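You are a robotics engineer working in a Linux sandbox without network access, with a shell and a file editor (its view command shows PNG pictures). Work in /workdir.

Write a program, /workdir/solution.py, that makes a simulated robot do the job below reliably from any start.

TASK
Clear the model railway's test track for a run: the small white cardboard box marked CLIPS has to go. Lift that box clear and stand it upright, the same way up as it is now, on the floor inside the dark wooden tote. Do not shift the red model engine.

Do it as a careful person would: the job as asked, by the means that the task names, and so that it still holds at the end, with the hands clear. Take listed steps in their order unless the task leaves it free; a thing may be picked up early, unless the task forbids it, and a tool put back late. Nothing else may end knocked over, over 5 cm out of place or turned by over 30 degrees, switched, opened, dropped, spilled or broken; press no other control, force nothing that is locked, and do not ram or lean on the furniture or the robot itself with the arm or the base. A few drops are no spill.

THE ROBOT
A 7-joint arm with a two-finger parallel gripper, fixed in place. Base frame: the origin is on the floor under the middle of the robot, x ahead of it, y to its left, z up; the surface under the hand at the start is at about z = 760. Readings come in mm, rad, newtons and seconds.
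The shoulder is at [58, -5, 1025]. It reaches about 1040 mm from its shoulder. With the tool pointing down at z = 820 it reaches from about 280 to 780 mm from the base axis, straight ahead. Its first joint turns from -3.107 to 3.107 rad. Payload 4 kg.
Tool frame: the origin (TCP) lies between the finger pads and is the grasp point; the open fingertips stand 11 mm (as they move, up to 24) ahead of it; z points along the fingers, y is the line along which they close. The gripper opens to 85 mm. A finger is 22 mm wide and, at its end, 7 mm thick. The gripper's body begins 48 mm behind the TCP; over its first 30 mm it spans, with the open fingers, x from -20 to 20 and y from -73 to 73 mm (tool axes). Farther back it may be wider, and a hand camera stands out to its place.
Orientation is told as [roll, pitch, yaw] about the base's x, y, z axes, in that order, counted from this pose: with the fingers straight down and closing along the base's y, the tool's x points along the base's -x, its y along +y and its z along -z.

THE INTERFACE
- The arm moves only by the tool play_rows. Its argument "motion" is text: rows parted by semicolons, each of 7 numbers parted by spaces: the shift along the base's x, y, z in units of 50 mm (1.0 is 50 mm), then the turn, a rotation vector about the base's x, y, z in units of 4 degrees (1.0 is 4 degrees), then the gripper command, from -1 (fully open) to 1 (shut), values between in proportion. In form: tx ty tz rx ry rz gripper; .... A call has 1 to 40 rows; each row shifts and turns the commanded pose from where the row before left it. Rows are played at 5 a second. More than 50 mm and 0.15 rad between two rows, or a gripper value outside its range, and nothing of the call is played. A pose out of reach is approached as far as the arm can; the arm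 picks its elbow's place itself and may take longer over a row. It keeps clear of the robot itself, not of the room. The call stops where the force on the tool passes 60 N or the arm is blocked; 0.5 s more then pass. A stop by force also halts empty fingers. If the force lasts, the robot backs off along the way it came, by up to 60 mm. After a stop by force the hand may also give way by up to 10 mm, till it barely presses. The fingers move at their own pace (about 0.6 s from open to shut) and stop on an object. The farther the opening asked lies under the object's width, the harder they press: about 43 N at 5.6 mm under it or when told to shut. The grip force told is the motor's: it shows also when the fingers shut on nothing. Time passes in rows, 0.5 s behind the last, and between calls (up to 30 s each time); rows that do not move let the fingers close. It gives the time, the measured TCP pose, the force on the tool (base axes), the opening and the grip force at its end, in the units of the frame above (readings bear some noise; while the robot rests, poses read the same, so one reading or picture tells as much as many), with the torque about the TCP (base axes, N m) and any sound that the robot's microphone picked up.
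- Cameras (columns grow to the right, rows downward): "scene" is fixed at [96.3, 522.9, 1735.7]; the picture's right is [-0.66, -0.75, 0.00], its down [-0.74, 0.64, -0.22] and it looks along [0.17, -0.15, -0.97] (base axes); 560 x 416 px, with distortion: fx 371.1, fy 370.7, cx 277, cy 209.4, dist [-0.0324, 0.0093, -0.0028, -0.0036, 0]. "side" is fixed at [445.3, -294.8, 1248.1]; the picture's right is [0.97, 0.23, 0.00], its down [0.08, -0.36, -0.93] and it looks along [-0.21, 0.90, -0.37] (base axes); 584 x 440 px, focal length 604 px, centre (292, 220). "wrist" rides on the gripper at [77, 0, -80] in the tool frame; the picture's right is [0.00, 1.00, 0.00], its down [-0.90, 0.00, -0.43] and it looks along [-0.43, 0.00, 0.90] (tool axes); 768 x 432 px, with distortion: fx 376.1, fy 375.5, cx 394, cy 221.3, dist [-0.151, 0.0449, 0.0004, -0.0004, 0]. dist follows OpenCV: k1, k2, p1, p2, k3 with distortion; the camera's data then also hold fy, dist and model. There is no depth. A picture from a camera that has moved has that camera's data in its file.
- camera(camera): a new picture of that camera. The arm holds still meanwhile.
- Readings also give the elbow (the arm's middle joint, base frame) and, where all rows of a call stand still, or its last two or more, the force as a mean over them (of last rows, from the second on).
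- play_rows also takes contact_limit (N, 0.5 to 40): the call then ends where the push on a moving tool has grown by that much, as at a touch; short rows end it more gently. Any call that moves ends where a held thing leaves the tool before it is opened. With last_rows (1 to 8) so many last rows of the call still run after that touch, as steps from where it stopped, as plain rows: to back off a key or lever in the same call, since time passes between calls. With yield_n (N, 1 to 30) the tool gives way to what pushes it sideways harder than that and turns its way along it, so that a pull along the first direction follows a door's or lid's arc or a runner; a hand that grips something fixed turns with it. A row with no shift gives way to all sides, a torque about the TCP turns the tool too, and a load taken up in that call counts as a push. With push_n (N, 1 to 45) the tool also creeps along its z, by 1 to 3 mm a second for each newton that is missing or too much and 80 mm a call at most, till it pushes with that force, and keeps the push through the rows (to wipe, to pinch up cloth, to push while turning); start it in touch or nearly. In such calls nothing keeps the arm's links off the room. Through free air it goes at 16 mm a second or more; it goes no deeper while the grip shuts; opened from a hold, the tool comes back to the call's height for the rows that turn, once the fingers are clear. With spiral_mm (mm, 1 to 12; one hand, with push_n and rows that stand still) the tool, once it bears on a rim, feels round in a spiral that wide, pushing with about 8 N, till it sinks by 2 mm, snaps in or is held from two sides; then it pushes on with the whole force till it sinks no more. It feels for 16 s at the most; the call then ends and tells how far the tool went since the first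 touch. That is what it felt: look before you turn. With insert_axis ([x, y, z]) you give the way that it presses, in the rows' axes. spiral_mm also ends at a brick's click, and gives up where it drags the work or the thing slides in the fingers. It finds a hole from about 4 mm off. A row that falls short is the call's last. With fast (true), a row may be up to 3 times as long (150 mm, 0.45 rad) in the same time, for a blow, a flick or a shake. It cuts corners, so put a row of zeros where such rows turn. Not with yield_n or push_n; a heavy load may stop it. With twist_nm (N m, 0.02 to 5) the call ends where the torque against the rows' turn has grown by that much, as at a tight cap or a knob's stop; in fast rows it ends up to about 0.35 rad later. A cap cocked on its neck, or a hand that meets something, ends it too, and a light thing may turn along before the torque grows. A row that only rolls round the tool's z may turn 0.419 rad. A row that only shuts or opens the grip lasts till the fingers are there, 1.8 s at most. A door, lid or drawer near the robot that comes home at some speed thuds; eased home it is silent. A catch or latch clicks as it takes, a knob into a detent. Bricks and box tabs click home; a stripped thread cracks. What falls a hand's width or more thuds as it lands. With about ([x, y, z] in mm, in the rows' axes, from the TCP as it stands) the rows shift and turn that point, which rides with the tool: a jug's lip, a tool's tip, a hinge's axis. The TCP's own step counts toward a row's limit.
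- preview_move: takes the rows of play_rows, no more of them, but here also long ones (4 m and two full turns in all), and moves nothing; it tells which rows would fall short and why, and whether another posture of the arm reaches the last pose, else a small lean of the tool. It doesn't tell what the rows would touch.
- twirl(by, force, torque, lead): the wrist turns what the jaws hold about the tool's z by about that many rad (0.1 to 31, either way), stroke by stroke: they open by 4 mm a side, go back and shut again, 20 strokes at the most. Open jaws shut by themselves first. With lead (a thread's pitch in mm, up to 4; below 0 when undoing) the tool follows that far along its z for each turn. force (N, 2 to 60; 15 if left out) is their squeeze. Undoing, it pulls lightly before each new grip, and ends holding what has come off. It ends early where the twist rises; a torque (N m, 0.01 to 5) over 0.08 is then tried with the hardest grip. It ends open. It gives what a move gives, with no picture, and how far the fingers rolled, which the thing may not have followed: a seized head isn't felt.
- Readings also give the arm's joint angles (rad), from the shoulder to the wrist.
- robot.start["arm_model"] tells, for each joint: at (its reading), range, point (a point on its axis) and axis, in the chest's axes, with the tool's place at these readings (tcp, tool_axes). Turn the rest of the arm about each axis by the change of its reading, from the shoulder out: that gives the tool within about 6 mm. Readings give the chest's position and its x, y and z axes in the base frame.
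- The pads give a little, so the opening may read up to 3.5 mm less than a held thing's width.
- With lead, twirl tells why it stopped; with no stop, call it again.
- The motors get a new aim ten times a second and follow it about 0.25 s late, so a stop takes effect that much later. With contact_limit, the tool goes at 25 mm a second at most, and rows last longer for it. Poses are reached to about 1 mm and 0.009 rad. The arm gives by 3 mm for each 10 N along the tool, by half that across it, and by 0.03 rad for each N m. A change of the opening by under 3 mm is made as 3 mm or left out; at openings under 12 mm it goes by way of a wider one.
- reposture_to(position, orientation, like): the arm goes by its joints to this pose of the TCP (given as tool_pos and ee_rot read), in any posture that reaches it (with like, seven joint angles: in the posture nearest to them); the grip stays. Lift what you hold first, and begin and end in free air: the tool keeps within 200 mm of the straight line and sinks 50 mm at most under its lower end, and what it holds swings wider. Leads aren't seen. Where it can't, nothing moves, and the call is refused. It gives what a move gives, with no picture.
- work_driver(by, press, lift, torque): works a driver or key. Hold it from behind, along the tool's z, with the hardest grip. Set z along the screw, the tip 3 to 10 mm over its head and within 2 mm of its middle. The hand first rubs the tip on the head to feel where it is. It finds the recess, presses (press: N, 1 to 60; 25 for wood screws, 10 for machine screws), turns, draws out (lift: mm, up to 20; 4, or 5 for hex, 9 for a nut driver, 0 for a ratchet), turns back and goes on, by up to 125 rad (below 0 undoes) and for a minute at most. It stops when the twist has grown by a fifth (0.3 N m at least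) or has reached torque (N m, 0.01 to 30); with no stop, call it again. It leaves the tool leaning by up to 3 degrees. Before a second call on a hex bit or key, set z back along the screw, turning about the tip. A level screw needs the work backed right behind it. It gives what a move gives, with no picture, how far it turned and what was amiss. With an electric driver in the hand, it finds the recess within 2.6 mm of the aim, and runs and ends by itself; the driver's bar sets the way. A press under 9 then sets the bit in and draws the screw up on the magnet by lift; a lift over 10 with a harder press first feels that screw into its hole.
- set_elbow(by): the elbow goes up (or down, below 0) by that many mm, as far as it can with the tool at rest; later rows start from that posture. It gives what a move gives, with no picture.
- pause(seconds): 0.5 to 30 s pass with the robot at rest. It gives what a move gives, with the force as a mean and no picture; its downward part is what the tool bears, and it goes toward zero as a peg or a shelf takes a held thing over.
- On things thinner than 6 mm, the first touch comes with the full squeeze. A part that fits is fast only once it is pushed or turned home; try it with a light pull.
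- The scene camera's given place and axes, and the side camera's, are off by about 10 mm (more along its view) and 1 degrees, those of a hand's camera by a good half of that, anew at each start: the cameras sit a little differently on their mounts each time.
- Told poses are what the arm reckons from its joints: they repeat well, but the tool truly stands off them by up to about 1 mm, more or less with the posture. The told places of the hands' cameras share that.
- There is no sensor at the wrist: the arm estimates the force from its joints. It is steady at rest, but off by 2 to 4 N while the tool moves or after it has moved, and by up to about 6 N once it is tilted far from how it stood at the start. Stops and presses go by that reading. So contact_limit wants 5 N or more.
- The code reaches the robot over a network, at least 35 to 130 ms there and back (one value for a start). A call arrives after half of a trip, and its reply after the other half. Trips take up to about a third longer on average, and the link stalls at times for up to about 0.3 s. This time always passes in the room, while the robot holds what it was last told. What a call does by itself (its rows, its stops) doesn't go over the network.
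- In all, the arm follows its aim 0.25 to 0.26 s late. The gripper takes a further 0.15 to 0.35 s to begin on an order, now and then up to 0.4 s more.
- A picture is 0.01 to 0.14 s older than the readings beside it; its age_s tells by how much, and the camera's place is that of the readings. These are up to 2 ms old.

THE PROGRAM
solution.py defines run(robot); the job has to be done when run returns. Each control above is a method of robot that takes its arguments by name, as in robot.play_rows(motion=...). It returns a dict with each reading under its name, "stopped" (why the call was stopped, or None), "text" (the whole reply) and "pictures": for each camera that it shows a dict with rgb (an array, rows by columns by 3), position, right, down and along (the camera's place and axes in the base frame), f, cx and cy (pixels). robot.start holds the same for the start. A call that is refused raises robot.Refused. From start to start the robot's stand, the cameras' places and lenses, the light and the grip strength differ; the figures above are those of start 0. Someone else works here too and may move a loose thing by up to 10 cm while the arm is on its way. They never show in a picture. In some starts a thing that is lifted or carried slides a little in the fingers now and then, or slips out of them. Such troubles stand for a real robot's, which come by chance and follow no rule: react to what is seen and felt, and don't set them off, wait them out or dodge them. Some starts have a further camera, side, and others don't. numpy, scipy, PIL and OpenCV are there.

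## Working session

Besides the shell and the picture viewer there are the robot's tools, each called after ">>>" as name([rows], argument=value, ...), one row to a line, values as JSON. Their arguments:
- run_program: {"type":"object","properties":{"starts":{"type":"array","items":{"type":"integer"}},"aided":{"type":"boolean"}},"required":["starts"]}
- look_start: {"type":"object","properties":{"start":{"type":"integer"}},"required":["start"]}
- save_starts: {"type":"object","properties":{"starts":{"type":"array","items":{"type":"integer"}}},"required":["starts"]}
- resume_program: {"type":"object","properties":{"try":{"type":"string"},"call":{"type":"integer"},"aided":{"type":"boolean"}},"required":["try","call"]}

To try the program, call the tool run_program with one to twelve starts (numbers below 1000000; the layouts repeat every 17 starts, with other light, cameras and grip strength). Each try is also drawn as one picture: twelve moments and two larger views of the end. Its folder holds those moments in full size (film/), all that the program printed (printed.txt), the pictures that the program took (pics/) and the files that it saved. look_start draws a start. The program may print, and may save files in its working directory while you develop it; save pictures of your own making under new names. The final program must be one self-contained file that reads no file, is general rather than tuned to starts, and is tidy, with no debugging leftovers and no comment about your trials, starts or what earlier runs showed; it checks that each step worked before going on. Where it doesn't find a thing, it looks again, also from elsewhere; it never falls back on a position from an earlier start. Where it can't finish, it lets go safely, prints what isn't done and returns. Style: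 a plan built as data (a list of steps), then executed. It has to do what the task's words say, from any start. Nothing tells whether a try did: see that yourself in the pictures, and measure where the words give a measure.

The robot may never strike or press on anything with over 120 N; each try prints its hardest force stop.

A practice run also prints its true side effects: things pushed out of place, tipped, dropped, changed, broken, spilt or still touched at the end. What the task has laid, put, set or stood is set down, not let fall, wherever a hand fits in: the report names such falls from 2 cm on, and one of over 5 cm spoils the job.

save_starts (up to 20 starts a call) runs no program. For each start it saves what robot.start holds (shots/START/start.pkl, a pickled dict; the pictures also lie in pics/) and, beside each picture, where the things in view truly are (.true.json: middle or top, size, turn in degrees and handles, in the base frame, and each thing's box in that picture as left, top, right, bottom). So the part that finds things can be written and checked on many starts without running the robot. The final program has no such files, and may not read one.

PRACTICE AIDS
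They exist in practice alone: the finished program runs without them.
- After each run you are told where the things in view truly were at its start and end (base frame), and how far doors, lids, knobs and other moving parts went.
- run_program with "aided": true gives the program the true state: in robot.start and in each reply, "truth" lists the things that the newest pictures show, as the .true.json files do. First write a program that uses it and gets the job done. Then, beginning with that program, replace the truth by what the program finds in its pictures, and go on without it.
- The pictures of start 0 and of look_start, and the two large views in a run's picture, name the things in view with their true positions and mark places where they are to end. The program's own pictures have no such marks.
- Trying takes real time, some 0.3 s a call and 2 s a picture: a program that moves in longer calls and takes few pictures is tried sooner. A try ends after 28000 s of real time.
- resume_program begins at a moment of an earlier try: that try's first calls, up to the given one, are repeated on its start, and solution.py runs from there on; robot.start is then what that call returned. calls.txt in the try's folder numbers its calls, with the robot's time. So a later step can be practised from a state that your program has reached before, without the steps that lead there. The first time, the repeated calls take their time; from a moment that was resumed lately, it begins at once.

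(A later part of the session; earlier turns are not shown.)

```bash
cd /workdir && ls && cat build.sh && cat p1_head.py && cat p2_vision.py
```

```text
__pycache__
aided.py
base.py
build.sh
cases.py
dev.py
ed.py
geo.py
m1.py
m2.py
mk.py
mont.py
p1_head.py
p2_vision.py
p3_mount.py
p4_arm.py
p5_job.py
p5_old.py
pics
probe.py
runs
shots
solution.py
st.py
stage.py
start0
summ.py
t1.py
t10.py
t11.py
t12.py
t2.py
t3.py
t4.py
t5.py
t6.py
t7.py
t8.py
t9.py
tr.py
tt.sh
v
vt.py
#!/bin/sh
cd /workdir; cat p1_head.py p2_vision.py p3_mount.py p4_arm.py p5_job.py > solution.py
for f in "$@"; do cat $f.py >> solution.py; done
python3 -m py_compile solution.py
"""Lift the CLIPS box off the test track and stand it on the floor of the wooden tote.

Lengths are in mm and angles in rad, in the robot's base frame unless said otherwise.
"""
import functools
import itertools
from collections import namedtuple

import cv2
import numpy as np
from numpy.linalg import norm
from scipy.spatial import KDTree
from scipy.spatial.transform import Rotation

UP = np.array([0.0, 0.0, 1.0])
BENCH_Z = 760.0
TRACK_HEIGHT = 25.0
MODEL_HEIGHT = 95.0

BOX_HALF = np.array([35.0, 30.0, 42.5])

TOTE_HEIGHT, TOTE_WALL = 200.0, 12.0
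TOTE_HALF = np.array([201.5, 85.0])
TOTE_INNER = TOTE_HALF - TOTE_WALL
FLOOR = TOTE_WALL - TOTE_HEIGHT
BAR_AT, BAR_HALF = np.array([183.5, 0.0, -23.0]), np.array([6.0, 50.0, 8.0])
USUAL_SPOT, LAST_SPOT, BAR_LOOKOUT, APRON = 111.0, 124.0, 230.0, 370.0

DOWN = np.diag([-1.0, 1.0, -1.0])
WIDE, NARROW = 85.0, 75.0
WRIST_BACK = 310.0
CAMERA_AT = np.array([77.0, 0.0, -80.0])
EASY_REACH, FULL_REACH = 712.0, 728.0
GUARD_Z = BENCH_Z + TOTE_HEIGHT
TRAVEL_Z = GUARD_Z + 115
USUAL_TWIST = -np.pi / 2
GRIP_DEPTH, SQUEEZE, HOVER, HEADROOM = 22.0, 4.5, 75.0, 60.0

Pose = namedtuple("Pose", "at axes")
Step = namedtuple("Step", "name action")


class Setback(Exception):
    """A step did not work out; the job goes on from a fresh look."""


def turn(vector):
    return Rotation.from_rotvec(vector).as_matrix()


def swing(start, end):
    """The shortest turn from one direction to another, as a rotation vector."""
    normal = np.cross(start, end)
    return normal / np.sinc(np.arctan2(norm(normal), start @ end) / np.pi)


def between(first, second):
    """The turn from one pose to another, as a rotation vector."""
    return Rotation.from_matrix(second.axes @ first.axes.T).as_rotvec()


def joined(outer, inner):
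    """A pose given in the axes of `outer`, in the frame that `outer` is given in."""
    return Pose(placed(outer, inner.at), outer.axes @ inner.axes)


def inverse(pose):
    return Pose(-pose.at @ pose.axes, pose.axes.T)


def shifted(pose, shift):
    return Pose(pose.at + shift, pose.axes)


def backed(hand, distance):
    return shifted(hand, -distance * hand.axes[:, 2])


def close(first, second, distance, angle):
    return norm(first.at - second.at) < distance and norm(between(first, second)) < angle


def placed(pose, points):
    """Points of a body, from its own axes into the base frame."""
    return points @ pose.axes.T + pose.at


def local(pose, points):
    return (points - pose.at) @ pose.axes


def grid(*ranges):
    return np.stack(np.meshgrid(*ranges, indexing="ij"), -1).astype(float)


# ---------------------------------------------------------------- pictures

class View:
    """A picture freed of distortion, as log colours; NaN where nothing is seen."""

    PAD = 40

    def __init__(self, picture):
        told = np.array([picture["right"], picture["down"], picture["along"]], float).T
        self.pose = self.told = Pose(np.array(picture["position"], float), told)
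        self.focal = np.array([picture["f"], picture.get("fy", picture["f"])], float)
        self.centre = np.array([picture["cx"], picture["cy"]], float) + self.PAD
        lens = np.diag([*self.focal, 1.0])
        lens[:2, 2] = self.centre - self.PAD
        ideal = lens.copy()
        ideal[:2, 2] = self.centre
        rgb = np.asarray(picture["rgb"], np.float32)[..., :3]
        self.size = np.array(rgb.shape[1::-1]) + 2 * self.PAD
        maps = cv2.initUndistortRectifyMap(lens, np.array(picture.get("dist", [0] * 5), float), None,
                                           ideal, tuple(map(int, self.size)), cv2.CV_32FC1)
        self.tones = cv2.remap(np.log(rgb + 12), *maps, cv2.INTER_LINEAR, borderMode=cv2.BORDER_REPLICATE)
        self.seen = cv2.remap(np.ones(rgb.shape[:2], np.uint8), *maps, cv2.INTER_NEAREST)
        thinned = rgb[::4, ::4].reshape(-1, 3)
        yellow = thinned[:, :2].mean(1) - thinned[:, 2]
        self.wood = np.log(np.median(thinned[yellow >= np.percentile(yellow, 85)], axis=0) + 12)
        self.layers = {}

    def remount(self, mount):
        """Correct the told place by a shift and a turn in the camera's own axes."""
        self.pose = Pose(placed(self.told, mount[:3]), self.told.axes @ turn(mount[3:]))

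    def hide(self, points):
        """Blank out the body that these points span."""
        hull = cv2.convexHull(np.clip(self.pixels(points.reshape(-1, 3)), -9999, 9999).astype(np.int32))
        cv2.fillConvexPoly(self.seen, hull, 0)
        self.layers = {}

    def pixels(self, points):
        ray = local(self.pose, points)
        return ray[..., :2] / np.maximum(ray[..., 2:], 1.0) * self.focal + self.centre

    def read(self, pixels, blur):
        if blur not in self.layers:
            self.layers[blur] = cv2.GaussianBlur(self.tones, (0, 0), blur)
            self.layers[blur][self.seen == 0] = np.nan
        count = pixels.size // 2
        table = np.resize(pixels.astype(np.float32), (count // 512 + 1, 512, 2))
        tones = cv2.remap(self.layers[blur], table, None, cv2.INTER_LINEAR, borderValue=(np.nan,) * 3)
        return tones.reshape(-1, 3)[:count].reshape(*pixels.shape[:-1], 3)

    def colours(self, points, blur=1.0):
        """Lightness, greenness and blueness at these points, relative to the bench's wood."""
        red, green, blue = np.moveaxis(self.read(self.pixels(points), blur) - self.wood, -1, 0)
        return red, green - red, blue - red

    def shows_wood(self, points):
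        light, green, blue = self.colours(points)
        return (light > -0.9) & (np.abs(green) < 0.12) & (blue < 0.25)

    def steps(self, ends, inside, blur, count):
        """Outer minus inner tone at `count` places on each edge, and the edges' lengths in pixels."""
        first, run = ends[..., 0, :], ends[..., 1, :] - ends[..., 0, :]
        length = norm(run, axis=-1) + 1e-6
        normal = run[..., ::-1] * [1, -1] / length[..., None]
        normal *= np.sign(((first - inside) * normal).sum(-1, keepdims=True))
        on_edge = first[..., None, :] + run[..., None, :] * ((np.arange(count) + 0.5) / count)[:, None]
        aside = 1.3 * blur * normal[..., None, :]
        return np.nan_to_num(self.read(on_edge + aside, blur) - self.read(on_edge - aside, blur)), length


def soften(step, scale):
    return np.sign(step) * np.log1p(np.abs(step) / scale)


def climb(score, start, spread, blurs, crowd=160):
    """Cross-entropy search for the best-scoring parameters, from blurred to sharp pictures."""
    rng = np.random.default_rng(0)
    mean, cover = np.array(start, float), np.diag(np.square(spread))
    for blur in blurs:
        for _ in range(4):
            trials = rng.multivariate_normal(mean, cover, crowd)
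            best = trials[np.argsort(score(trials, blur))[-crowd // 8:]]
            cover = 0.3 * cover + 0.7 * (best - mean).T @ (best - mean) / len(best)
            mean = best.mean(0)
    return mean, score(mean[None], blurs[-1])[0]


def bench_plan(height, cell):
    """A grid of points at one height all over the robot's surroundings."""
    return grid(np.arange(-500, 1000, cell), np.arange(-900, 1100, cell), [height])[:, :, 0]


def within_reach(points):
    return np.abs(norm(points[..., :2], axis=-1) - 620) < 330


def red_places(view):
    """Where on the bench a picture shows the engine's red."""
    points = bench_plan(BENCH_Z + 65, 8.0)
    light, green, blue = view.colours(points, 2.0)
    return points[(light > -1.1) & (green < -0.24) & (blue > green + 0.1)][:, :2]


# ---------------------------------------------------------------- the tote

def rim_edges():
    """The rim's outer and inner edges in short pieces, about the middle of the rim."""
    edges = []
    for half, side in itertools.product((TOTE_HALF, TOTE_INNER), (-1, 1)):
        cuts = np.linspace(-half[0], half[0], 9)
        edges += [[(a, side * half[1], 0), (b, side * half[1], 0)] for a, b in zip(cuts, cuts[1:])]
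        cuts = np.linspace(-half[1], half[1], 4)
        edges += [[(side * half[0], a, 0), (side * half[0], b, 0)] for a, b in zip(cuts, cuts[1:])]
    return np.array(edges, float)


def bar_edges():
    """The outline of the pale handle bar at the tote's +x end, as seen from over the tote."""
    front, back = BAR_AT[0] - BAR_HALF[0], BAR_AT[0] + BAR_HALF[0]
    foot, top = BAR_AT[2] - BAR_HALF[2], BAR_AT[2] + BAR_HALF[2]
    path = np.array([(back, 0, top), (back, BAR_HALF[1], top), (front, BAR_HALF[1], top),
                     (front, BAR_HALF[1], foot), (front, 0, foot)])
    edges = np.stack([path[:-1], path[1:]], 1)
    return np.concatenate([edges, edges * [1, -1, 1]])


RIM_EDGES, BAR_EDGES = rim_edges(), bar_edges()
FLOOR_PLAN = grid(np.arange(-10, 172, 2), np.arange(-62, 63, 2), [FLOOR])[:, :, 0]


def spot_tote(view):
    """The rough pose of the rim's middle: the best dark brown oblong of the tote's size, or None."""
    cell = 6.0
    points = bench_plan(BENCH_Z + TOTE_HEIGHT, cell)
    light, _, blue = view.colours(np.stack([points, points - TOTE_HEIGHT * UP]))
    at_rim, at_foot = np.nan_to_num(np.where(blue > 0.56, -1, np.clip((-0.85 - light) / 0.5, -1, 1)))
    dark = (0.7 * at_rim + 0.3 * at_foot).astype(np.float32)
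    offsets = grid(np.arange(-43, 44) * cell, np.arange(-43, 44) * cell)
    best, pose = 0.15, None
    for yaw in np.radians(np.arange(0, 180, 3)):
        axes = turn(yaw * UP)
        outside = (np.abs(offsets @ axes[:2, :2]) - TOTE_HALF).max(-1)
        body, ring = outside < 0, (outside > 0) & (outside < 30)
        pattern = (0.7 * body / body.sum() - 0.3 * ring / ring.sum()).astype(np.float32)
        match = cv2.filter2D(dark, -1, pattern, borderType=cv2.BORDER_CONSTANT) * within_reach(points)
        if match.max() > best:
            best, pose = match.max(), Pose(points[np.unravel_index(match.argmax(), match.shape)], axes)
    return pose


def tote_contrast(view, at, axes, blur):
    """How well each edge of the rim and of the +x bar shows, for many poses at once."""
    def steps(edges, middle):
        ends = view.pixels(np.einsum("nij,ekj->neki", axes, edges) + at[:, None, None])
        return view.steps(ends, view.pixels(axes @ middle + at)[:, None], blur, 4)[0].mean(-2)

    rim, bar = steps(RIM_EDGES, np.zeros(3)).mean(-1), -steps(BAR_EDGES, BAR_AT)[..., 0]
    return soften(np.maximum(rim, -0.4 * rim), 0.08), soften(bar, 0.25)


def fit_tote(view, guess, reach):
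    """Fit the tote within `reach` of a guess."""
    spread, blurs = np.array([reach, reach, 3.0, reach / 500]), (8.0, 4.0, 2.0, 1.0)

    def poses(trials):
        return placed(guess, trials[:, :3]), guess.axes @ turn(trials[:, 3:] * UP)

    def score(trials, blur):
        rim, bar = tote_contrast(view, *poses(trials), blur)
        return rim.sum(-1) + 2 * bar.sum(-1) - 0.5 * np.square(trials / spread).sum(-1)

    scatter = np.random.default_rng(0).uniform(-1, 1, (4000, 4)) * spread
    seeds = [batch[score(batch, blurs[0]).argmax()] for batch in np.split(scatter[scatter[:, 3].argsort()], 5)]
    best, _ = max((climb(score, seed, [4.0, 4.0, 1.5, 0.012], blurs, 96) for seed in seeds), key=lambda fit: fit[1])
    at, axes = poses(best[None])
    return Pose(at[0], axes[0])


def tote_clarity(view, tote):
    """How clearly the fainter of the rim's long sides, and the bar, show where they should."""
    rim, bar = tote_contrast(view, tote.at[None], tote.axes[None], 1.5)
    lengthwise = RIM_EDGES[:, 0, 1] == RIM_EDGES[:, 1, 1]
    sides = [np.sort(rim[0, lengthwise & (side * RIM_EDGES[:, 0, 1] > 0)])[-4:].mean() for side in (-1, 1)]
    return min(sides), np.sort(bar[0])[:4].mean()


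def floor_things(view, tote):
    """Where the middle lane of the tote's floor is seen, and where something pale or blue lies on it."""
    light, _, blue = view.colours(placed(tote, FLOOR_PLAN), 2.0)
    seen = np.isfinite(light)
    things = np.zeros_like(seen)
    for shade, least in ((light, 0.45), (blue, 0.27)):
        shade = np.nan_to_num(shade, nan=-9).astype(np.float32)
        things |= cv2.morphologyEx(np.where(seen, shade, 9), cv2.MORPH_TOPHAT, np.ones((15, 15))) > least
    lane = seen & (np.abs(FLOOR_PLAN[..., 1]) < BOX_HALF[1] + 8)
    return lane, things & lane


def free_spot(view, tote):
    """The place along the tote where box and hand have most room, and the gap left to things on the floor."""
    taken = FLOOR_PLAN[floor_things(view, tote)[1]][:, 0]
    spots = np.arange(LAST_SPOT, 45, -1.0)
    gaps = np.abs(spots[:, None] - taken).min(1, initial=999) - BOX_HALF[0]
    best = np.minimum(np.minimum(gaps, LAST_SPOT - spots), LAST_SPOT - USUAL_SPOT).argmax()
    return spots[best], gaps[best]


def tote_changed(before, after, tote):
    """Whether the rim or the things on the floor have left their places between two pictures."""
    (seen_before, earlier), (seen_after, later) = floor_things(before, tote), floor_things(after, tote)
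    near_earlier, near_later = (cv2.dilate(things.astype(np.uint8), np.ones((7, 7))) > 0 for things in (earlier, later))
    strays = ((earlier & ~near_later) | (later & ~near_earlier)) & seen_before & seen_after
    return strays.sum() > 25 or tote_clarity(after, tote)[0] < 0.7 * tote_clarity(before, tote)[0]


def ground(tote, points):
    """The height that the hand has to keep above at these points: over bench, rim or tote floor."""
    along, across = np.abs(local(tote, points)[:, :2]).T + 2.5
    under_bar = (along > BAR_AT[0] - BAR_HALF[0]) & (across < BAR_HALF[1] + 5)
    inside = (along < TOTE_INNER[0]) & (across < TOTE_INNER[1]) & ~under_bar
    return np.where(inside | ~over_tote(tote, points, 10), BENCH_Z + 18, tote.at[2] + 5)


def over_tote(tote, points, margin=0.0):
    return (np.abs(local(tote, points)[..., :2]) < TOTE_HALF + margin).all(-1)


# ---------------------------------------------------------------- the box

CORNERS = np.array(list(itertools.product((-1, 1), repeat=3)), float)
EDGES = np.array([(a, b) for a, b in itertools.combinations(range(8), 2) if bin(a ^ b).count("1") == 1])
EDGE_FACES = CORNERS[EDGES].mean(1)
BOX_POINTS = grid(*np.outer(BOX_HALF, np.linspace(-1, 1, 13))).reshape(-1, 3)
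RESTING = [turn(np.pi / 2 * np.array(axis)) for axis in ((0, 0, 0), (1, 0, 0), (0, 1, 0))]


def box_contrast(view, at, axes, blur):
    """How well the box's outline and creases show, for many poses at once."""
    corners = view.pixels(np.einsum("nij,kj->nki", axes, CORNERS * BOX_HALF) + at[:, None])
    eye = np.einsum("ni,nij->nj", view.pose.at - at, axes)
    facing = (eye[:, None] * EDGE_FACES > BOX_HALF).sum(-1)
    step, length = view.steps(corners[:, EDGES], view.pixels(at)[:, None], blur, 6)
    paler = -step[..., 2]
    outline = soften(np.maximum(paler, -0.25 * paler), 0.12).mean(-1) * length * (facing == 1)
    creases = soften(np.abs(paler.mean(-1)), 0.12) * length * (facing == 2)
    return (outline.sum(-1) + 0.5 * creases.sum(-1)) / (length * (facing == 1)).sum(-1)


def extent(axes, direction):
    """The box's size along a direction."""
    return 2 * np.abs(direction @ axes) @ BOX_HALF


def foot_height(at, axes):
    return at[..., 2] - extent(axes, UP) / 2


def flattened(box):
    """The same pose, laid flat on its lowest face."""
    upward = box.axes[:, np.abs(box.axes[2]).argmax()]
    return Pose(box.at, turn(swing(upward * np.sign(upward[2]), UP)) @ box.axes)


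def fit_box(views, guess, spread, blurs):
    """Fit the box's edges near a guess, by three shifts and three turns; gives the pose and how well it shows."""
    def poses(trials):
        return guess.at + trials[:, :3], turn(trials[:, 3:]) @ guess.axes

    def score(trials, blur):
        at, axes = poses(trials)
        astray = np.maximum(np.abs(foot_height(at, axes) - BENCH_Z - TRACK_HEIGHT / 2) - TRACK_HEIGHT / 2 - 3, 0)
        return sum(box_contrast(view, at, axes, blur) for view in views) / len(views) - 0.01 * astray

    best, shown = climb(score, np.zeros(6), spread, blurs)
    at, axes = poses(best[None])
    return Pose(at[0], axes[0]), shown


def fit_held_box(view, hand, box, width):
    """Fit the box between the fingers: it is squeezed to `width` and may have slid down or swung."""
    closing = hand.axes[:, 1]
    squeeze = np.eye(3) - np.outer(closing, closing) * (1 - (width - 1) / extent(box.axes, closing))
    ways = np.array([np.cross(closing, UP), -UP])

    def poses(trials):
        swung = turn(trials[:, 2:] * closing)
        return hand.at + swung @ (box.at - hand.at) + trials[:, :2] @ ways, swung @ box.axes

    def score(trials, blur):
        at, axes = poses(trials)
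        unlikely = 0.15 * np.tanh(np.abs(trials[:, 0]) / 6) + np.abs(trials[:, 2])
        return box_contrast(view, at, squeeze @ axes, blur) - unlikely

    drops = np.arange(-4, 36)
    scatter = np.concatenate([grid([0], drops, np.radians(np.arange(-30, 31, 2))).reshape(-1, 3),
                              grid(np.arange(-30, 31, 2), drops, [0]).reshape(-1, 3)])
    best, shown = climb(score, scatter[score(scatter, 3.0).argmax()], [1, 1, 0.02], (3.0, 1.5))
    at, axes = poses(best[None])
    return Pose(at[0], axes[0]), shown


def box_blurs(view, place):
    """Blurs in pixels that suit the box's size in the picture, coarse to fine."""
    scale = view.focal[0] / norm(place - view.pose.at)
    return [max(1.0, round(scale * blur)) for blur in (5.0, 2.5, 1.0)]


def refine_box(views, guess):
    """Fit the box lying flat, or leaning where that fits clearly better."""
    blurs = box_blurs(views[0], guess.at)
    flat, flat_shown = fit_box(views, flattened(guess), [4, 4, 4, 0, 0, 0.08], blurs)
    leaning, shown = fit_box(views, guess, [4, 4, 4, 0.15, 0.15, 0.08], blurs)
    leans = shown - 0.1 > flat_shown and norm(between(leaning, flattened(leaning))) > 0.07
    return (leaning, shown - 0.1) if leans else (flat, flat_shown)


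def pale_patches(view):
    """Places of pale patches of the box's size that lie within reach, the likeliest first."""
    cell = 5.0
    points = bench_plan(BENCH_Z + 75, cell)
    light, green, blue = view.colours(points)
    seen = np.isfinite(light).astype(np.float32)
    pale = np.nan_to_num(np.clip(light + blue, -0.1, 0.6) * (green > 0.05)).astype(np.float32)
    radius = norm(grid(np.arange(-18, 19) * cell, np.arange(-18, 19) * cell), axis=-1)
    disc, ring = [(mask / mask.sum()).astype(np.float32) for mask in (radius < 32, (radius > 62) & (radius < 85))]
    match = cv2.filter2D(pale, -1, disc) - cv2.filter2D(pale, -1, ring) / np.maximum(cv2.filter2D(seen, -1, ring), 0.3)
    peaks = (match == cv2.dilate(match, np.ones((17, 17)))) & (match > 0.08) & within_reach(points)
    return points[peaks][np.argsort(-match[peaks])]


def search_box(views, place):
    """The best fit of the box near a place, whichever face it rests on."""
    ray, blurs = place - views[0].pose.at, box_blurs(views[0], place)
    shifts = grid(np.arange(-18, 19, 6), np.arange(-18, 19, 6), [0]).reshape(-1, 3)
    fits = []
    for rest, quarter in itertools.product(RESTING, (0, 90)):
        yaws = turn(np.radians(np.arange(quarter, quarter + 90, 10))[:, None] * UP) @ rest
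        heights = BENCH_Z + extent(rest, UP) / 2 + np.array([0, TRACK_HEIGHT / 2, TRACK_HEIGHT])
        middles = place + ((heights - place[2]) / ray[2])[:, None] * ray
        at = np.repeat((middles[:, None] + shifts).reshape(-1, 3), len(yaws), axis=0)
        axes = np.tile(yaws, (len(at) // len(yaws), 1, 1))
        first = sum(box_contrast(view, at, axes, blurs[0]) for view in views).argmax()
        fits.append(fit_box(views, Pose(at[first], axes[first]), [5, 5, 5, 0.1, 0.1, 0.1], blurs[:2]))
    fits.sort(key=lambda fit: -fit[1])
    return max((refine_box(views, pose) for pose, _ in fits[:3]), key=lambda fit: fit[1])


def face_points(box, axis, side):
    """A grid of points, 1 mm apart, on the inner part of one face."""
    ranges = [np.arange(-half + 5, half - 4) for half in BOX_HALF]
    ranges[axis] = [side * BOX_HALF[axis]]
    return placed(box, np.squeeze(grid(*ranges)))


def is_card(view, box):
    """Whether the face turned most to the camera is pale and colourless, as white card is."""
    eye = local(box, view.pose.at)
    axis = np.argmax(np.abs(eye))
    light, green, blue = view.colours(face_points(box, axis, np.sign(eye[axis])))
    return ((light + blue > -0.5) & (green > 0.05) & (green < 0.4) & (blue > 0.2) & (blue < 0.85)).mean() > 0.55


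def end_facing(eye, box):
    """The sine of the angle at which a camera sees the nearer of the box's lid and bottom."""
    eye = local(box, eye)
    return (np.abs(eye[..., 2]) - BOX_HALF[2]) / norm(eye, axis=-1)


def print_strength(view, box):
    """How dark the strongest stripe is on the end face that the camera sees."""
    light = view.colours(face_points(box, 2, np.sign(local(box, view.pose.at)[2])), 0.6)[0]
    profile = np.nan_to_num(light).mean(0, keepdims=True).astype(np.float32)
    return cv2.morphologyEx(profile, cv2.MORPH_BLACKHAT, np.ones((1, 15))).max()


def lid_up(views, box):
    """The same pose with its z pointing to the printed lid; the bottom is blank."""
    view = max(views, key=lambda view: end_facing(view.pose.at, box))
    sees_lid = print_strength(view, box) > 0.15
    if sees_lid == (local(box, view.pose.at)[2] > 0):
        return box
    return Pose(box.at, box.axes * [1, -1, -1])
```

```bash
cd /workdir && cat p3_mount.py p4_arm.py
```

```text
# ---------------------------------------------------------------- the hand camera's mount

def pad_edges(opening):
    """The outlines of the two finger pads as the hand camera sees them, in tool axes."""
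    inner, outer = opening / 2, opening / 2 + 6.5
    edges = np.array([[(-10.7, inner, -18), (-10.7, inner, -8)], [(-10.7, inner, -8), (-10.7, inner, 4)],
                      [(-5, inner, 11), (5, inner, 11)], [(9.4, inner + 1, 9.6), (9.4, outer - 1, 9.6)],
                      [(11, outer, 0), (11, outer, 6)]])
    middles = np.tile((0, inner + 3, -5), (len(edges), 1))
    return np.concatenate([edges, edges * [1, -1, 1]]), np.concatenate([middles, middles * [1, -1, 1]])


def fit_mount(views, hand, opening):
    """The error of the hand camera's told place, from the open fingers' dark outline, and how well that shows.

    `hand` is the hand's pose in the last of the views.
    """
    lens = views[-1]
    edges, middles = (local(lens.told, placed(hand, points)) for points in pad_edges(opening))
    spread = np.array([3.5, 3.5, 6.5, 0.006, 0.006, 0.006])

    def pixels(points, trials):
        ray = (points.reshape(-1, 3) - trials[:, None, :3]) @ turn(trials[:, 3:])
        return (ray[..., :2] / ray[..., 2:] * lens.focal + lens.centre).reshape(-1, *points.shape[:-1], 2)

    def score(trials, blur):
        steps = [view.steps(pixels(edges, trials), pixels(middles, trials), blur, 6)[0][..., 0] for view in views]
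        return soften(np.array(steps), 0.25).mean((0, 2, 3)) - 0.002 * np.square(trials / spread).sum(-1)

    return climb(score, np.zeros(6), spread, (10.0, 6.0, 4.0, 2.0, 1.0, 1.0), crowd=320)


# ---------------------------------------------------------------- the arm

class Arm:
    """Moves the hand along checked paths and keeps the newest readings."""

    def __init__(self, robot):
        self.robot, self.readings, self.opening = robot, dict(robot.start), WIDE
        self.shoulder = np.add(robot.start["chest position"], robot.start["arm_model"]["point"][1])

    @property
    def pose(self):
        turned = Rotation.from_euler("xyz", self.readings["ee_rot"]).as_matrix()
        return Pose(np.array(self.readings["tool_pos"], float), turned @ DOWN)

    @property
    def holds(self):
        return self.readings["grip_force"] > 3.5 and self.readings["grip_width"] > self.opening + 0.5

    def look(self, camera):
        self.readings.update(self.robot.camera(camera=camera))
        view = View(self.readings["pictures"][camera])
        if camera != "wrist":
            joints = np.array([backed(self.pose, 40).at, backed(self.pose, WRIST_BACK).at, self.readings["elbow"],
                               self.shoulder, self.shoulder - 150 * UP])
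            for link in range(4):
                view.hide(joints[link:link + 2, None] + 50 * CORNERS)
        return view

    def play(self, path, step, **limits):
        """Follow straight pieces in rows of at most `step`; tells why the arm stopped early, if it did."""
        rows = []
        for start, end in zip([self.pose, *path], path):
            shift, spin = end.at - start.at, between(start, end)
            count = int(max(norm(shift) / step, norm(spin) / 0.12)) + 1
            row = [*shift / count / 50, *np.degrees(spin) / count / 4, 1 - 2 * self.opening / WIDE]
            rows += [" ".join(f"{value:.5f}" for value in row)] * count
        for first in range(0, len(rows), 40):
            self.readings.update(self.robot.play_rows(motion="; ".join(rows[first:first + 40]), **limits))
            if self.readings["stopped"]:
                break
        return self.readings["stopped"]

    def move(self, path, step=35.0, **limits):
        stopped = self.play(path, step, **limits)
        if stopped or not close(self.pose, path[-1], 8, 0.06):
            raise Setback(stopped or "the hand fell short of its aim")

    def set_opening(self, opening):
        self.opening = opening
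        self.play([self.pose] * 3, 1.0)

    def polar(self, hand):
        """The wrist's bearing and distance from the shoulder, the hand's height, its twist and its tilt.

        The twist is counted from the bearing; the last joint has its stops near 0 and a full turn below.
        """
        x, y, _ = backed(hand, WRIST_BACK).at - self.shoulder
        tilt = swing(-UP, hand.axes[:, 2])
        level = turn(-tilt) @ hand.axes @ DOWN
        twist = (np.arctan2(level[1, 0], level[0, 0]) - np.arctan2(y, x)) % -(2 * np.pi)
        return np.array([np.arctan2(y, x), np.hypot(x, y), hand.at[2], twist, *tilt[:2]])

    def from_polar(self, bearing, distance, height, twist, tilt_x=0.0, tilt_y=0.0):
        """The hand's pose at such a place, drawn in toward the shoulder where the reach ends."""
        axes = turn([tilt_x, tilt_y, 0]) @ turn((bearing + twist) * UP) @ DOWN
        rise = height - WRIST_BACK * axes[2, 2] - self.shoulder[2]
        distance = min(distance, np.sqrt(EASY_REACH ** 2 - rise ** 2))
        wrist = self.shoulder + [distance * np.cos(bearing), distance * np.sin(bearing), rise]
        return backed(Pose(wrist, axes), -WRIST_BACK)

    def at_height(self, hand, height):
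        return self.from_polar(*self.polar(shifted(hand, (height - hand.at[2]) * UP)))

    def arc(self, goal, height, stride=0.3):
        """Poses at one height from here to over a goal, on a way that keeps the last joint off its stops."""
        first, last = self.polar(self.pose), self.polar(goal)
        first[2] = last[2] = height
        first[3] += 2 * np.pi * round((self.readings["joint angles"][6] - np.pi - first[3]) / (2 * np.pi))
        count = int(np.abs((last - first) / [1, 500, 1, 1, 1, 1]).max() / stride) + 1
        return [self.from_polar(*place) for place in np.linspace(first, last, count + 1)[1:]]

    def rise(self, height=TRAVEL_Z, back_off=0.0):
        """Go straight up to a height, after backing off along the fingers."""
        if self.pose.at[2] < height - 10:
            start = backed(self.pose, min(back_off, height - self.pose.at[2]))
            levels = np.linspace(start.at[2], height, int(height - start.at[2]) // 80 + 2)[1:]
            self.move([start] * (back_off > 0) + [self.at_height(start, level) for level in levels], 28.0)

    def travel(self, goal, height=TRAVEL_Z):
        self.rise(height)
        self.move(self.arc(goal, height))

    def sink(self, goal):
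        """Go down to a pose, feeling for contact below the tote's rim; tells of a touch or another stop."""
        if self.pose.at[2] > GUARD_Z + 10:
            self.move([self.at_height(goal, max(GUARD_Z, goal.at[2]))], 28.0)
        return self.play([goal], 10.0, contact_limit=8)

    def viewpoint(self, place, offset, twist=USUAL_TWIST):
        """The hand upright at travelling height, by `offset` in its own axes beside a place."""
        x, y, _ = place - self.shoulder
        axes = turn((np.arctan2(y, x) + twist) * UP) @ DOWN
        return self.at_height(Pose(place + axes[:, :2] @ offset, axes), TRAVEL_Z)


# ---------------------------------------------------------------- grasps

def all_grasps():
    """Hand poses in the box's axes: closing across its width or length, and coming from any side."""
    for axis, side, pitch in itertools.product((1, 0), (1, -1), np.radians(np.arange(0, 360, 22.5))):
        closing = side * np.eye(3)[axis]
        along = turn(pitch * closing) @ -UP
        yield Pose(along * (GRIP_DEPTH - np.abs(along) @ BOX_HALF),
                   np.column_stack([np.cross(closing, along), closing, along]))


GRASPS = list(all_grasps())


def grasp_width(grasp):
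    return extent(np.eye(3), grasp.axes[:, 1])


@functools.lru_cache
def hand_points(opening):
    """Points about 10 mm apart that fill fingers, knuckles, camera and wrist, in tool axes."""
    knuckle = np.interp(opening, (70, WIDE), (67, 73))
    halves = [((-11, opening / 2, -5), (11, opening / 2 + 8, 18)), ((-13, opening / 2, -28), (13, knuckle - 8, -10)),
              ((-19, 0, -90), (19, knuckle, -28)), ((-53, 0, -118), (97, 22, -82)),
              ((-45, 0, -162), (78, 45, -133)), ((-45, 0, -340), (45, 45, -90))]
    points = np.concatenate([grid(*(np.linspace(a, b, int(b - a) // 10 + 2) for a, b in zip(*half))).reshape(-1, 3)
                             for half in halves])
    return np.concatenate([points, points * [1, -1, 1]])


def straddles(hand, box, opening):
    """Whether the open fingers pass on both sides of the box."""
    x, y, z = local(hand, placed(box, BOX_POINTS)).T
    return (np.abs(y[(np.abs(x) < 14) & (z < 22)]) < opening / 2 - 0.5).all()


def over_lane(tote, along):
    """The hand upright over the tote's middle line, with its camera toward the tote's middle."""
    return joined(tote, Pose(np.array([along, 0, 0]), DOWN))


def resting(foot, axes):
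    """The box's pose when it rests on a point with these axes."""
    return Pose(foot + extent(axes, UP) / 2 * UP, axes)
```

```bash
cd /workdir && cat p5_job.py
```

```text
# ---------------------------------------------------------------- the job

class Job:
    """What is known of the room, and the actions that the plans are made of."""

    def __init__(self, robot):
        self.arm = Arm(robot)
        self.mount = None
        self.box = self.box_views = None
        self.home = self.home_views = None
        self.tote = self.tote_view = self.engine = None
        self.grasp = self.origin = self.goal = None
        self.held = self.held_view = None
        self.ends_tried = self.regrips = 0
        self.tried = []
        self.set_down = False

    @property
    def done(self):
        """Whether the box has been set down, not dropped, and stands lid up and level on the tote's floor."""
        on_floor = abs(foot_height(*self.box) - self.tote.at[2] - FLOOR) < 7
        upright = self.box.axes[2, 2] > np.cos(0.07)
        return self.set_down and over_tote(self.tote, self.box.at, -TOTE_WALL) and on_floor and upright

    @property
    def apron(self):
        """The bare bench beyond the tote's end, a little in from the bench's edge."""
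        sides = np.sign(local(self.tote, self.home)[0]), -np.sign(local(self.tote, self.arm.shoulder)[1])
        return placed(self.tote, np.array([APRON * sides[0], 20 * sides[1], -TOTE_HEIGHT]))

    # Looking

    def wrist_view(self, stand=None):
        if stand:
            self.arm.travel(stand)
        view = self.arm.look("wrist")
        if self.mount is not None:
            view.remount(self.mount)
        return view

    def overviews(self):
        """Wide pictures of the bench, first from where the arm is, then from other stands."""
        scene = View(self.arm.robot.start["pictures"]["scene"]).pose
        x, y, _ = backed(scene, (scene.at[2] - BENCH_Z) / scene.axes[2, 2]).at - self.arm.shoulder
        self.arm.rise()
        yield self.arm.look("scene")
        for aside in (-0.65, 0.65, 0.0):
            self.arm.travel(self.arm.from_polar(np.arctan2(y, x) + aside, 540, TRAVEL_Z, USUAL_TWIST))
            yield self.arm.look("scene")
            yield self.wrist_view()

    def box_places(self):
        """Places where the box may be: the last known one, then whatever looks like it."""
        if self.box:
            yield self.box.at
        for view in self.overviews():
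            fits = [search_box([view], patch) for patch in pale_patches(view)[:5]]
            for box, shown in sorted(fits, key=lambda fit: -fit[1]):
                if shown > 1.45 and is_card(view, box):
                    yield box.at

    def viewpoints(self, place):
        """Two stands for looking at a place: side by side, or along the tote where its walls would be in the way."""
        if self.tote and over_tote(self.tote, place):
            return [over_lane(self.tote, local(self.tote, place)[0] + ahead) for ahead in (-110, 40)]
        return [self.arm.viewpoint(place, offset) for offset in ((0, -100), (0, 0))]

    def measure_box(self):
        """Fit the box in two pictures from above, and tell which end is its lid."""
        for place in self.box_places():
            views = [self.wrist_view(stand) for stand in self.viewpoints(place)]
            if not self.calibrated(views):
                continue
            patches = [patch for patch in pale_patches(views[-1]) if norm(patch[:2] - place[:2]) < 220]
            patches = [np.array([*place[:2], BENCH_Z + 55]), *patches[:2]]
            box, shown = max((search_box(views[::-1], patch) for patch in patches), key=lambda fit: fit[1])
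            if shown > 1.2 and is_card(views[-1], box):
                if max(end_facing(view.pose.at, box) for view in views) < 0.4:
                    views.append(self.wrist_view(self.end_viewpoint(box)))
                self.box, self.box_views = lid_up(views, box), views
                if self.home is None:
                    self.home, self.home_views = box.at, views
                return
        raise Setback("the box is not to be seen")

    def calibrated(self, views):
        """Find the hand camera's true place, once, from the fingers in these pictures."""
        if self.mount is None:
            mount, shown = fit_mount(views, self.arm.pose, self.arm.readings["grip_width"])
            if shown > 0.6:
                self.mount = mount
                for view in views:
                    view.remount(mount)
        return self.mount is not None

    def end_viewpoint(self, box):
        """The stand with the best sight of the lid or bottom of a box that lies on its side."""
        def merit(stand):
            sight = np.linspace(box.at, placed(stand, CAMERA_AT), 60)
            hidden = self.tote is not None and (sight[:, 2] < ground(self.tote, sight)).any()
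            return end_facing(sight[-1], box) - hidden - 0.03 * abs(self.arm.polar(stand)[3] - USUAL_TWIST)

        offsets = (150, 0), (90, 160), (90, -160), (0, 220), (0, -220)
        twists = USUAL_TWIST, -np.pi, -1.5 * np.pi
        return max((self.arm.viewpoint(box.at, *way) for way in itertools.product(offsets, twists)), key=merit)

    def measure_tote(self):
        """Fit the end of the tote that is to take the box: the nearer one, unless that proved full."""
        for guess in itertools.chain([self.tote], map(spot_tote, self.overviews())):
            if guess:
                near_end = local(guess, self.home)[0] > 0
                if near_end == self.ends_tried % 2:
                    guess = Pose(guess.at, guess.axes * [-1, -1, 1])
                if self.survey(guess, USUAL_SPOT):
                    return
        raise Setback("the tote is not to be seen")

    def mark_engine(self):
        views = self.tote_view, *self.box_views
        self.engine = KDTree(np.concatenate([red_places(view) for view in views]))

    def survey(self, tote, along):
        """Look into the tote from `along` its length, till two fits in a row agree."""
        for attempt in range(4):
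            view = self.wrist_view(over_lane(tote, along))
            self.hide_box(view)
            before, tote = tote, fit_tote(view, tote, 40 if attempt else 80)
            clear = min(tote_clarity(view, tote)) > 0.75
            if attempt and not clear:
                break
            if attempt and close(before, tote, 5, 0.02):
                self.tote, self.tote_view = tote, view
                return True
        return False

    def hide_box(self, view):
        box = joined(self.arm.pose, self.held) if self.held else self.box
        view.hide(placed(box, CORNERS * (BOX_HALF + 4)))

    # Choosing

    def choose_route(self):
        """Choose the next grasp and goal on the easiest way into the tote; on the apron the box can be turned."""
        spot = self.tote_spot(self.tote_view)
        goals = [resting(spot, self.tote.axes @ turn(yaw * UP)) for yaw in (0, np.pi)]
        goals += [resting(self.apron, self.tote.axes @ way) for way in Rotation.create_group("O").as_matrix()]
        strains = np.array([[self.strain(joined(goal, grasp), grasp) for grasp in GRASPS] for goal in goals])
        to_go = np.array([0 if over_tote(self.tote, goal.at) else np.inf for goal in goals])
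        for _ in range(3):
            to_go = np.minimum(to_go, 60 + (strains[:, None] + strains + to_go[:, None]).min((1, 2)))
        costs = strains + to_go[:, None] + [self.pick_strain(grasp) for grasp in GRASPS]
        if costs.min() == np.inf:
            raise Setback("the hand cannot get round the box where it lies")
        goal, grasp = np.unravel_index(costs.argmin(), costs.shape)
        self.goal, self.grasp = goals[goal], GRASPS[grasp]
        self.tried.append(self.pick(self.grasp))

    def tote_spot(self, view):
        along, gap = free_spot(view, self.tote)
        if gap < 4 and self.ends_tried < 2:
            self.ends_tried += 1
            raise Setback("there is no room at this end of the tote")
        return placed(self.tote, np.array([along, 0, FLOOR]))

    def pick(self, grasp):
        """Where the hand takes the box. In the tote it keeps square to the middle line, and draws the box to it."""
        hand = joined(self.box, grasp)
        if not over_tote(self.tote, hand.at):
            return hand
        across = self.tote.axes[:, 1] * np.copysign(1, self.tote.axes[:, 1] @ hand.axes[:, 1])
        aside = (hand.at - self.tote.at) @ across
        return Pose(hand.at - (aside - np.clip(aside, -1.4, 1.4)) * across, turn(swing(hand.axes[:, 1], across)) @ hand.axes)

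    def pick_strain(self, grasp):
        hand = self.pick(grasp)
        fits = close(hand, joined(self.box, grasp), 15, 0.4) and straddles(hand, self.box, self.open_width(hand))
        return self.strain(hand, grasp) + 25 * sum(close(hand, pose, 15, 0.2) for pose in self.tried) if fits else np.inf

    def open_width(self, hand):
        return NARROW if over_tote(self.tote, hand.at) else WIDE

    def near_engine(self, points, distance):
        return self.engine.query(points[:, :2], distance_upper_bound=distance)[0] < distance

    def strain(self, hand, grasp):
        """How crowded and awkward a pose of the hand is; infinite where it cannot go."""
        way_in = [backed(hand, distance) for distance in (0, HOVER / 2, HOVER)]
        reaches = [norm(backed(pose, WRIST_BACK).at - self.arm.shoulder) for pose in way_in]
        _, _, _, twist, *tilt = self.arm.polar(hand)
        if norm(tilt) > 1.1 or abs(twist + np.pi) > np.pi - 0.5 or min(reaches) < 300 or max(reaches) > FULL_REACH:
            return np.inf
        points = np.concatenate([placed(pose, hand_points(self.open_width(hand))) for pose in way_in])
        if (points[:, 2] < ground(self.tote, points)).any():
            return np.inf
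        low = points[(points[:, 2] < BENCH_Z + MODEL_HEIGHT + 5) & ~over_tote(self.tote, points)]
        free = np.any([view.shows_wood(low) for view in self.home_views + self.box_views], axis=0)
        crowding = 0.5 * (~free).sum() + 10 * self.near_engine(low[~free], 12).sum()
        awkwardness = 10 * norm(tilt) + abs(twist - USUAL_TWIST) + 0.02 * abs(reaches[0] - 550)
        return crowding + awkwardness + 0.2 * grasp_width(grasp)

    def carry_height(self, stop):
        """The hand's height for the way to a stop: no higher than it takes to clear everything well."""
        outline = placed(self.held, BOX_POINTS[::3])
        points = []
        for hand in [self.arm.at_height(self.arm.pose, GUARD_Z), *self.arm.arc(stop, GUARD_Z, 0.02)]:
            points += [placed(hand, hand_points(self.arm.opening)), *placed(hand, outline) + CORNERS[::2, None] * [15, 15, 0]]
        points = np.concatenate(points)
        below = np.maximum(ground(self.tote, points), self.near_engine(points, 35) * (BENCH_Z + MODEL_HEIGHT))
        height = max(GUARD_Z + (below - points[:, 2]).max() + HEADROOM, self.arm.pose.at[2])
        return height if height < GUARD_Z else TRAVEL_Z

    # Moving the box

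    def hover(self):
        """Stop short of the box and make sure that it is still there."""
        above = backed(self.pick(self.grasp), HOVER)
        self.arm.travel(above)
        self.arm.opening = self.open_width(self.pick(self.grasp))
        stopped = self.arm.sink(above)
        if stopped:
            raise Setback(stopped)
        view = self.wrist_view()
        box, shown = fit_box([view], self.box, [3, 3, 1.5, 0, 0, 0.06], box_blurs(view, self.box.at))
        if shown < 0.9 or not close(box, self.box, 12, 0.2):
            raise Setback("the box is no longer where it was")
        self.box = box

    def reach_round(self):
        hand = self.pick(self.grasp)
        self.arm.move([backed(hand, HOVER - 15), hand], 10.0, contact_limit=8)

    def grip(self):
        """Close to just under the box's width: a shut grip would crush the card."""
        width = grasp_width(self.grasp)
        self.arm.set_opening(width - SQUEEZE)
        if self.arm.holds and self.arm.readings["grip_force"] < 7:
            self.arm.set_opening(width - SQUEEZE - 3)
        if not self.arm.holds or self.arm.readings["grip_width"] > width + 3:
            raise Setback("the fingers do not sit on the box's sides")
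        self.held, self.tried, self.set_down = inverse(self.grasp), [], False
        self.origin = joined(self.arm.pose, self.held)

    def lift(self):
        """Raise the box clear; in the tote first back out along the fingers, from under the bar."""
        if over_tote(self.tote, self.box.at):
            self.arm.move([backed(self.arm.pose, HEADROOM)], 15.0)
        self.arm.rise(self.carry_height(self.arm.pose))

    def check_hold(self):
        """Feel that the box is still held, and see how it sits between the fingers."""
        self.held_view = self.wrist_view()
        if not self.arm.holds:
            raise Setback("the box has slipped out")
        hand = self.arm.pose
        box, shown = fit_held_box(self.held_view, hand, joined(hand, inverse(self.grasp)),
                                  self.arm.readings["grip_width"])
        if shown > 0.7:
            self.held = joined(inverse(hand), box)

    def check_slide(self):
        if self.regrips < 2 and not close(self.held, inverse(self.grasp), 12, 0.2):
            self.regrips += 1
            raise Setback("the box has slid in the fingers and needs a new grip")

    def hand_goal(self):
        return joined(self.goal, inverse(self.held))

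    def line_up(self):
        """Carry the box low to the apron, so that it is raised over bare bench and far from the engine."""
        stop = Pose(self.apron, self.hand_goal().axes)
        height = self.carry_height(stop)
        if over_tote(self.tote, self.goal.at) and height < GUARD_Z:
            self.arm.travel(stop, height)

    def carry(self):
        self.arm.travel(self.hand_goal(), self.carry_height(self.hand_goal()))

    def check_goal(self):
        """Before going down into the tote, make sure that it is where it was and has room."""
        if not over_tote(self.tote, self.goal.at) or self.arm.pose.at[2] < GUARD_Z:
            return
        turned = self.tote.axes.T @ self.goal.axes
        self.hide_box(self.tote_view)
        self.hide_box(self.held_view)
        if tote_changed(self.tote_view, self.held_view, self.tote):
            if not self.survey(self.tote, BAR_LOOKOUT):
                raise Setback("the tote has moved")
            self.arm.travel(over_lane(self.tote, USUAL_SPOT))
            self.check_hold()
            self.hide_box(self.held_view)
        self.goal = resting(self.tote_spot(self.held_view), self.tote.axes @ turned)
        if self.strain(self.hand_goal(), self.grasp) == np.inf:
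            raise Setback("the hand does not fit into the tote as it holds the box")
        if not close(self.arm.pose, self.arm.at_height(self.hand_goal(), TRAVEL_Z), 4, 0.03):
            self.carry()

    def lower(self):
        """Go down till the box touches, the last of the way slowly."""
        hand = self.hand_goal()
        if not self.arm.sink(shifted(hand, 8 * UP)):
            self.arm.play([shifted(hand, -8 * UP)], 2.0, contact_limit=6)

    def check_touch(self):
        height = joined(self.arm.pose, self.held).at[2] - self.goal.at[2]
        if abs(height) > 6:
            raise Setback(f"the box stopped {height:.0f} mm off the height where it should stand")
        self.set_down = True

    def put_back(self):
        """Bring a box that is still held back to where it was taken from."""
        if self.held and self.arm.holds:
            self.goal = self.origin
            self.carry()
            self.lower()

    def let_go(self):
        if self.held:
            self.box, self.held = joined(self.arm.pose, self.held), None
        if self.arm.opening < WIDE:
            self.arm.set_opening(self.open_width(self.arm.pose))

    def withdraw(self):
        self.arm.rise(back_off=HOVER)
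        if self.arm.opening < WIDE:
            self.arm.set_opening(WIDE)


# ---------------------------------------------------------------- the plan

SURVEY = [
    Step("find the box", Job.measure_box),
    Step("find the tote", Job.measure_tote),
]
TRANSFER = [
    Step("see where the engine is", Job.mark_engine),
    Step("choose a grasp and a goal", Job.choose_route),
    Step("come to the box", Job.hover),
    Step("reach round the box", Job.reach_round),
    Step("grip the box", Job.grip),
    Step("lift the box", Job.lift),
    Step("keep hold of the box", Job.check_hold),
    Step("keep the box well in the fingers", Job.check_slide),
    Step("bring the box in line with the tote", Job.line_up),
    Step("carry the box", Job.carry),
    Step("keep hold of the box", Job.check_hold),
    Step("confirm the goal", Job.check_goal),
    Step("lower the box", Job.lower),
    Step("keep hold of the box", Job.check_hold),
    Step("set the box down", Job.check_touch),
    Step("let go", Job.let_go),
    Step("withdraw", Job.withdraw),
    Step("see how the box stands", Job.measure_box),
]
RELEASE = [
    Step("put the box back", Job.put_back),
    Step("let go", Job.let_go),
    Step("withdraw", Job.withdraw),
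]
MOST_PLANS = 24


def execute(plan, job):
    """Carry out the steps in their order; gives False at the first one that fails."""
    for step in plan:
        try:
            step.action(job)
        except (Setback, job.arm.robot.Refused) as trouble:
            print(f"Could not {step.name}: {trouble}")
            return False
    return True


def run(robot):
    job, plan = Job(robot), SURVEY
    for _ in range(MOST_PLANS):
        if not execute(plan, job):
            plan = RELEASE + SURVEY
        elif job.done:
            print("Done: the box stands upright on the tote's floor.")
            return
        else:
            plan = TRANSFER
    execute(RELEASE, job)
    print("Not done: the box has not been set down upright on the tote's floor.")
```

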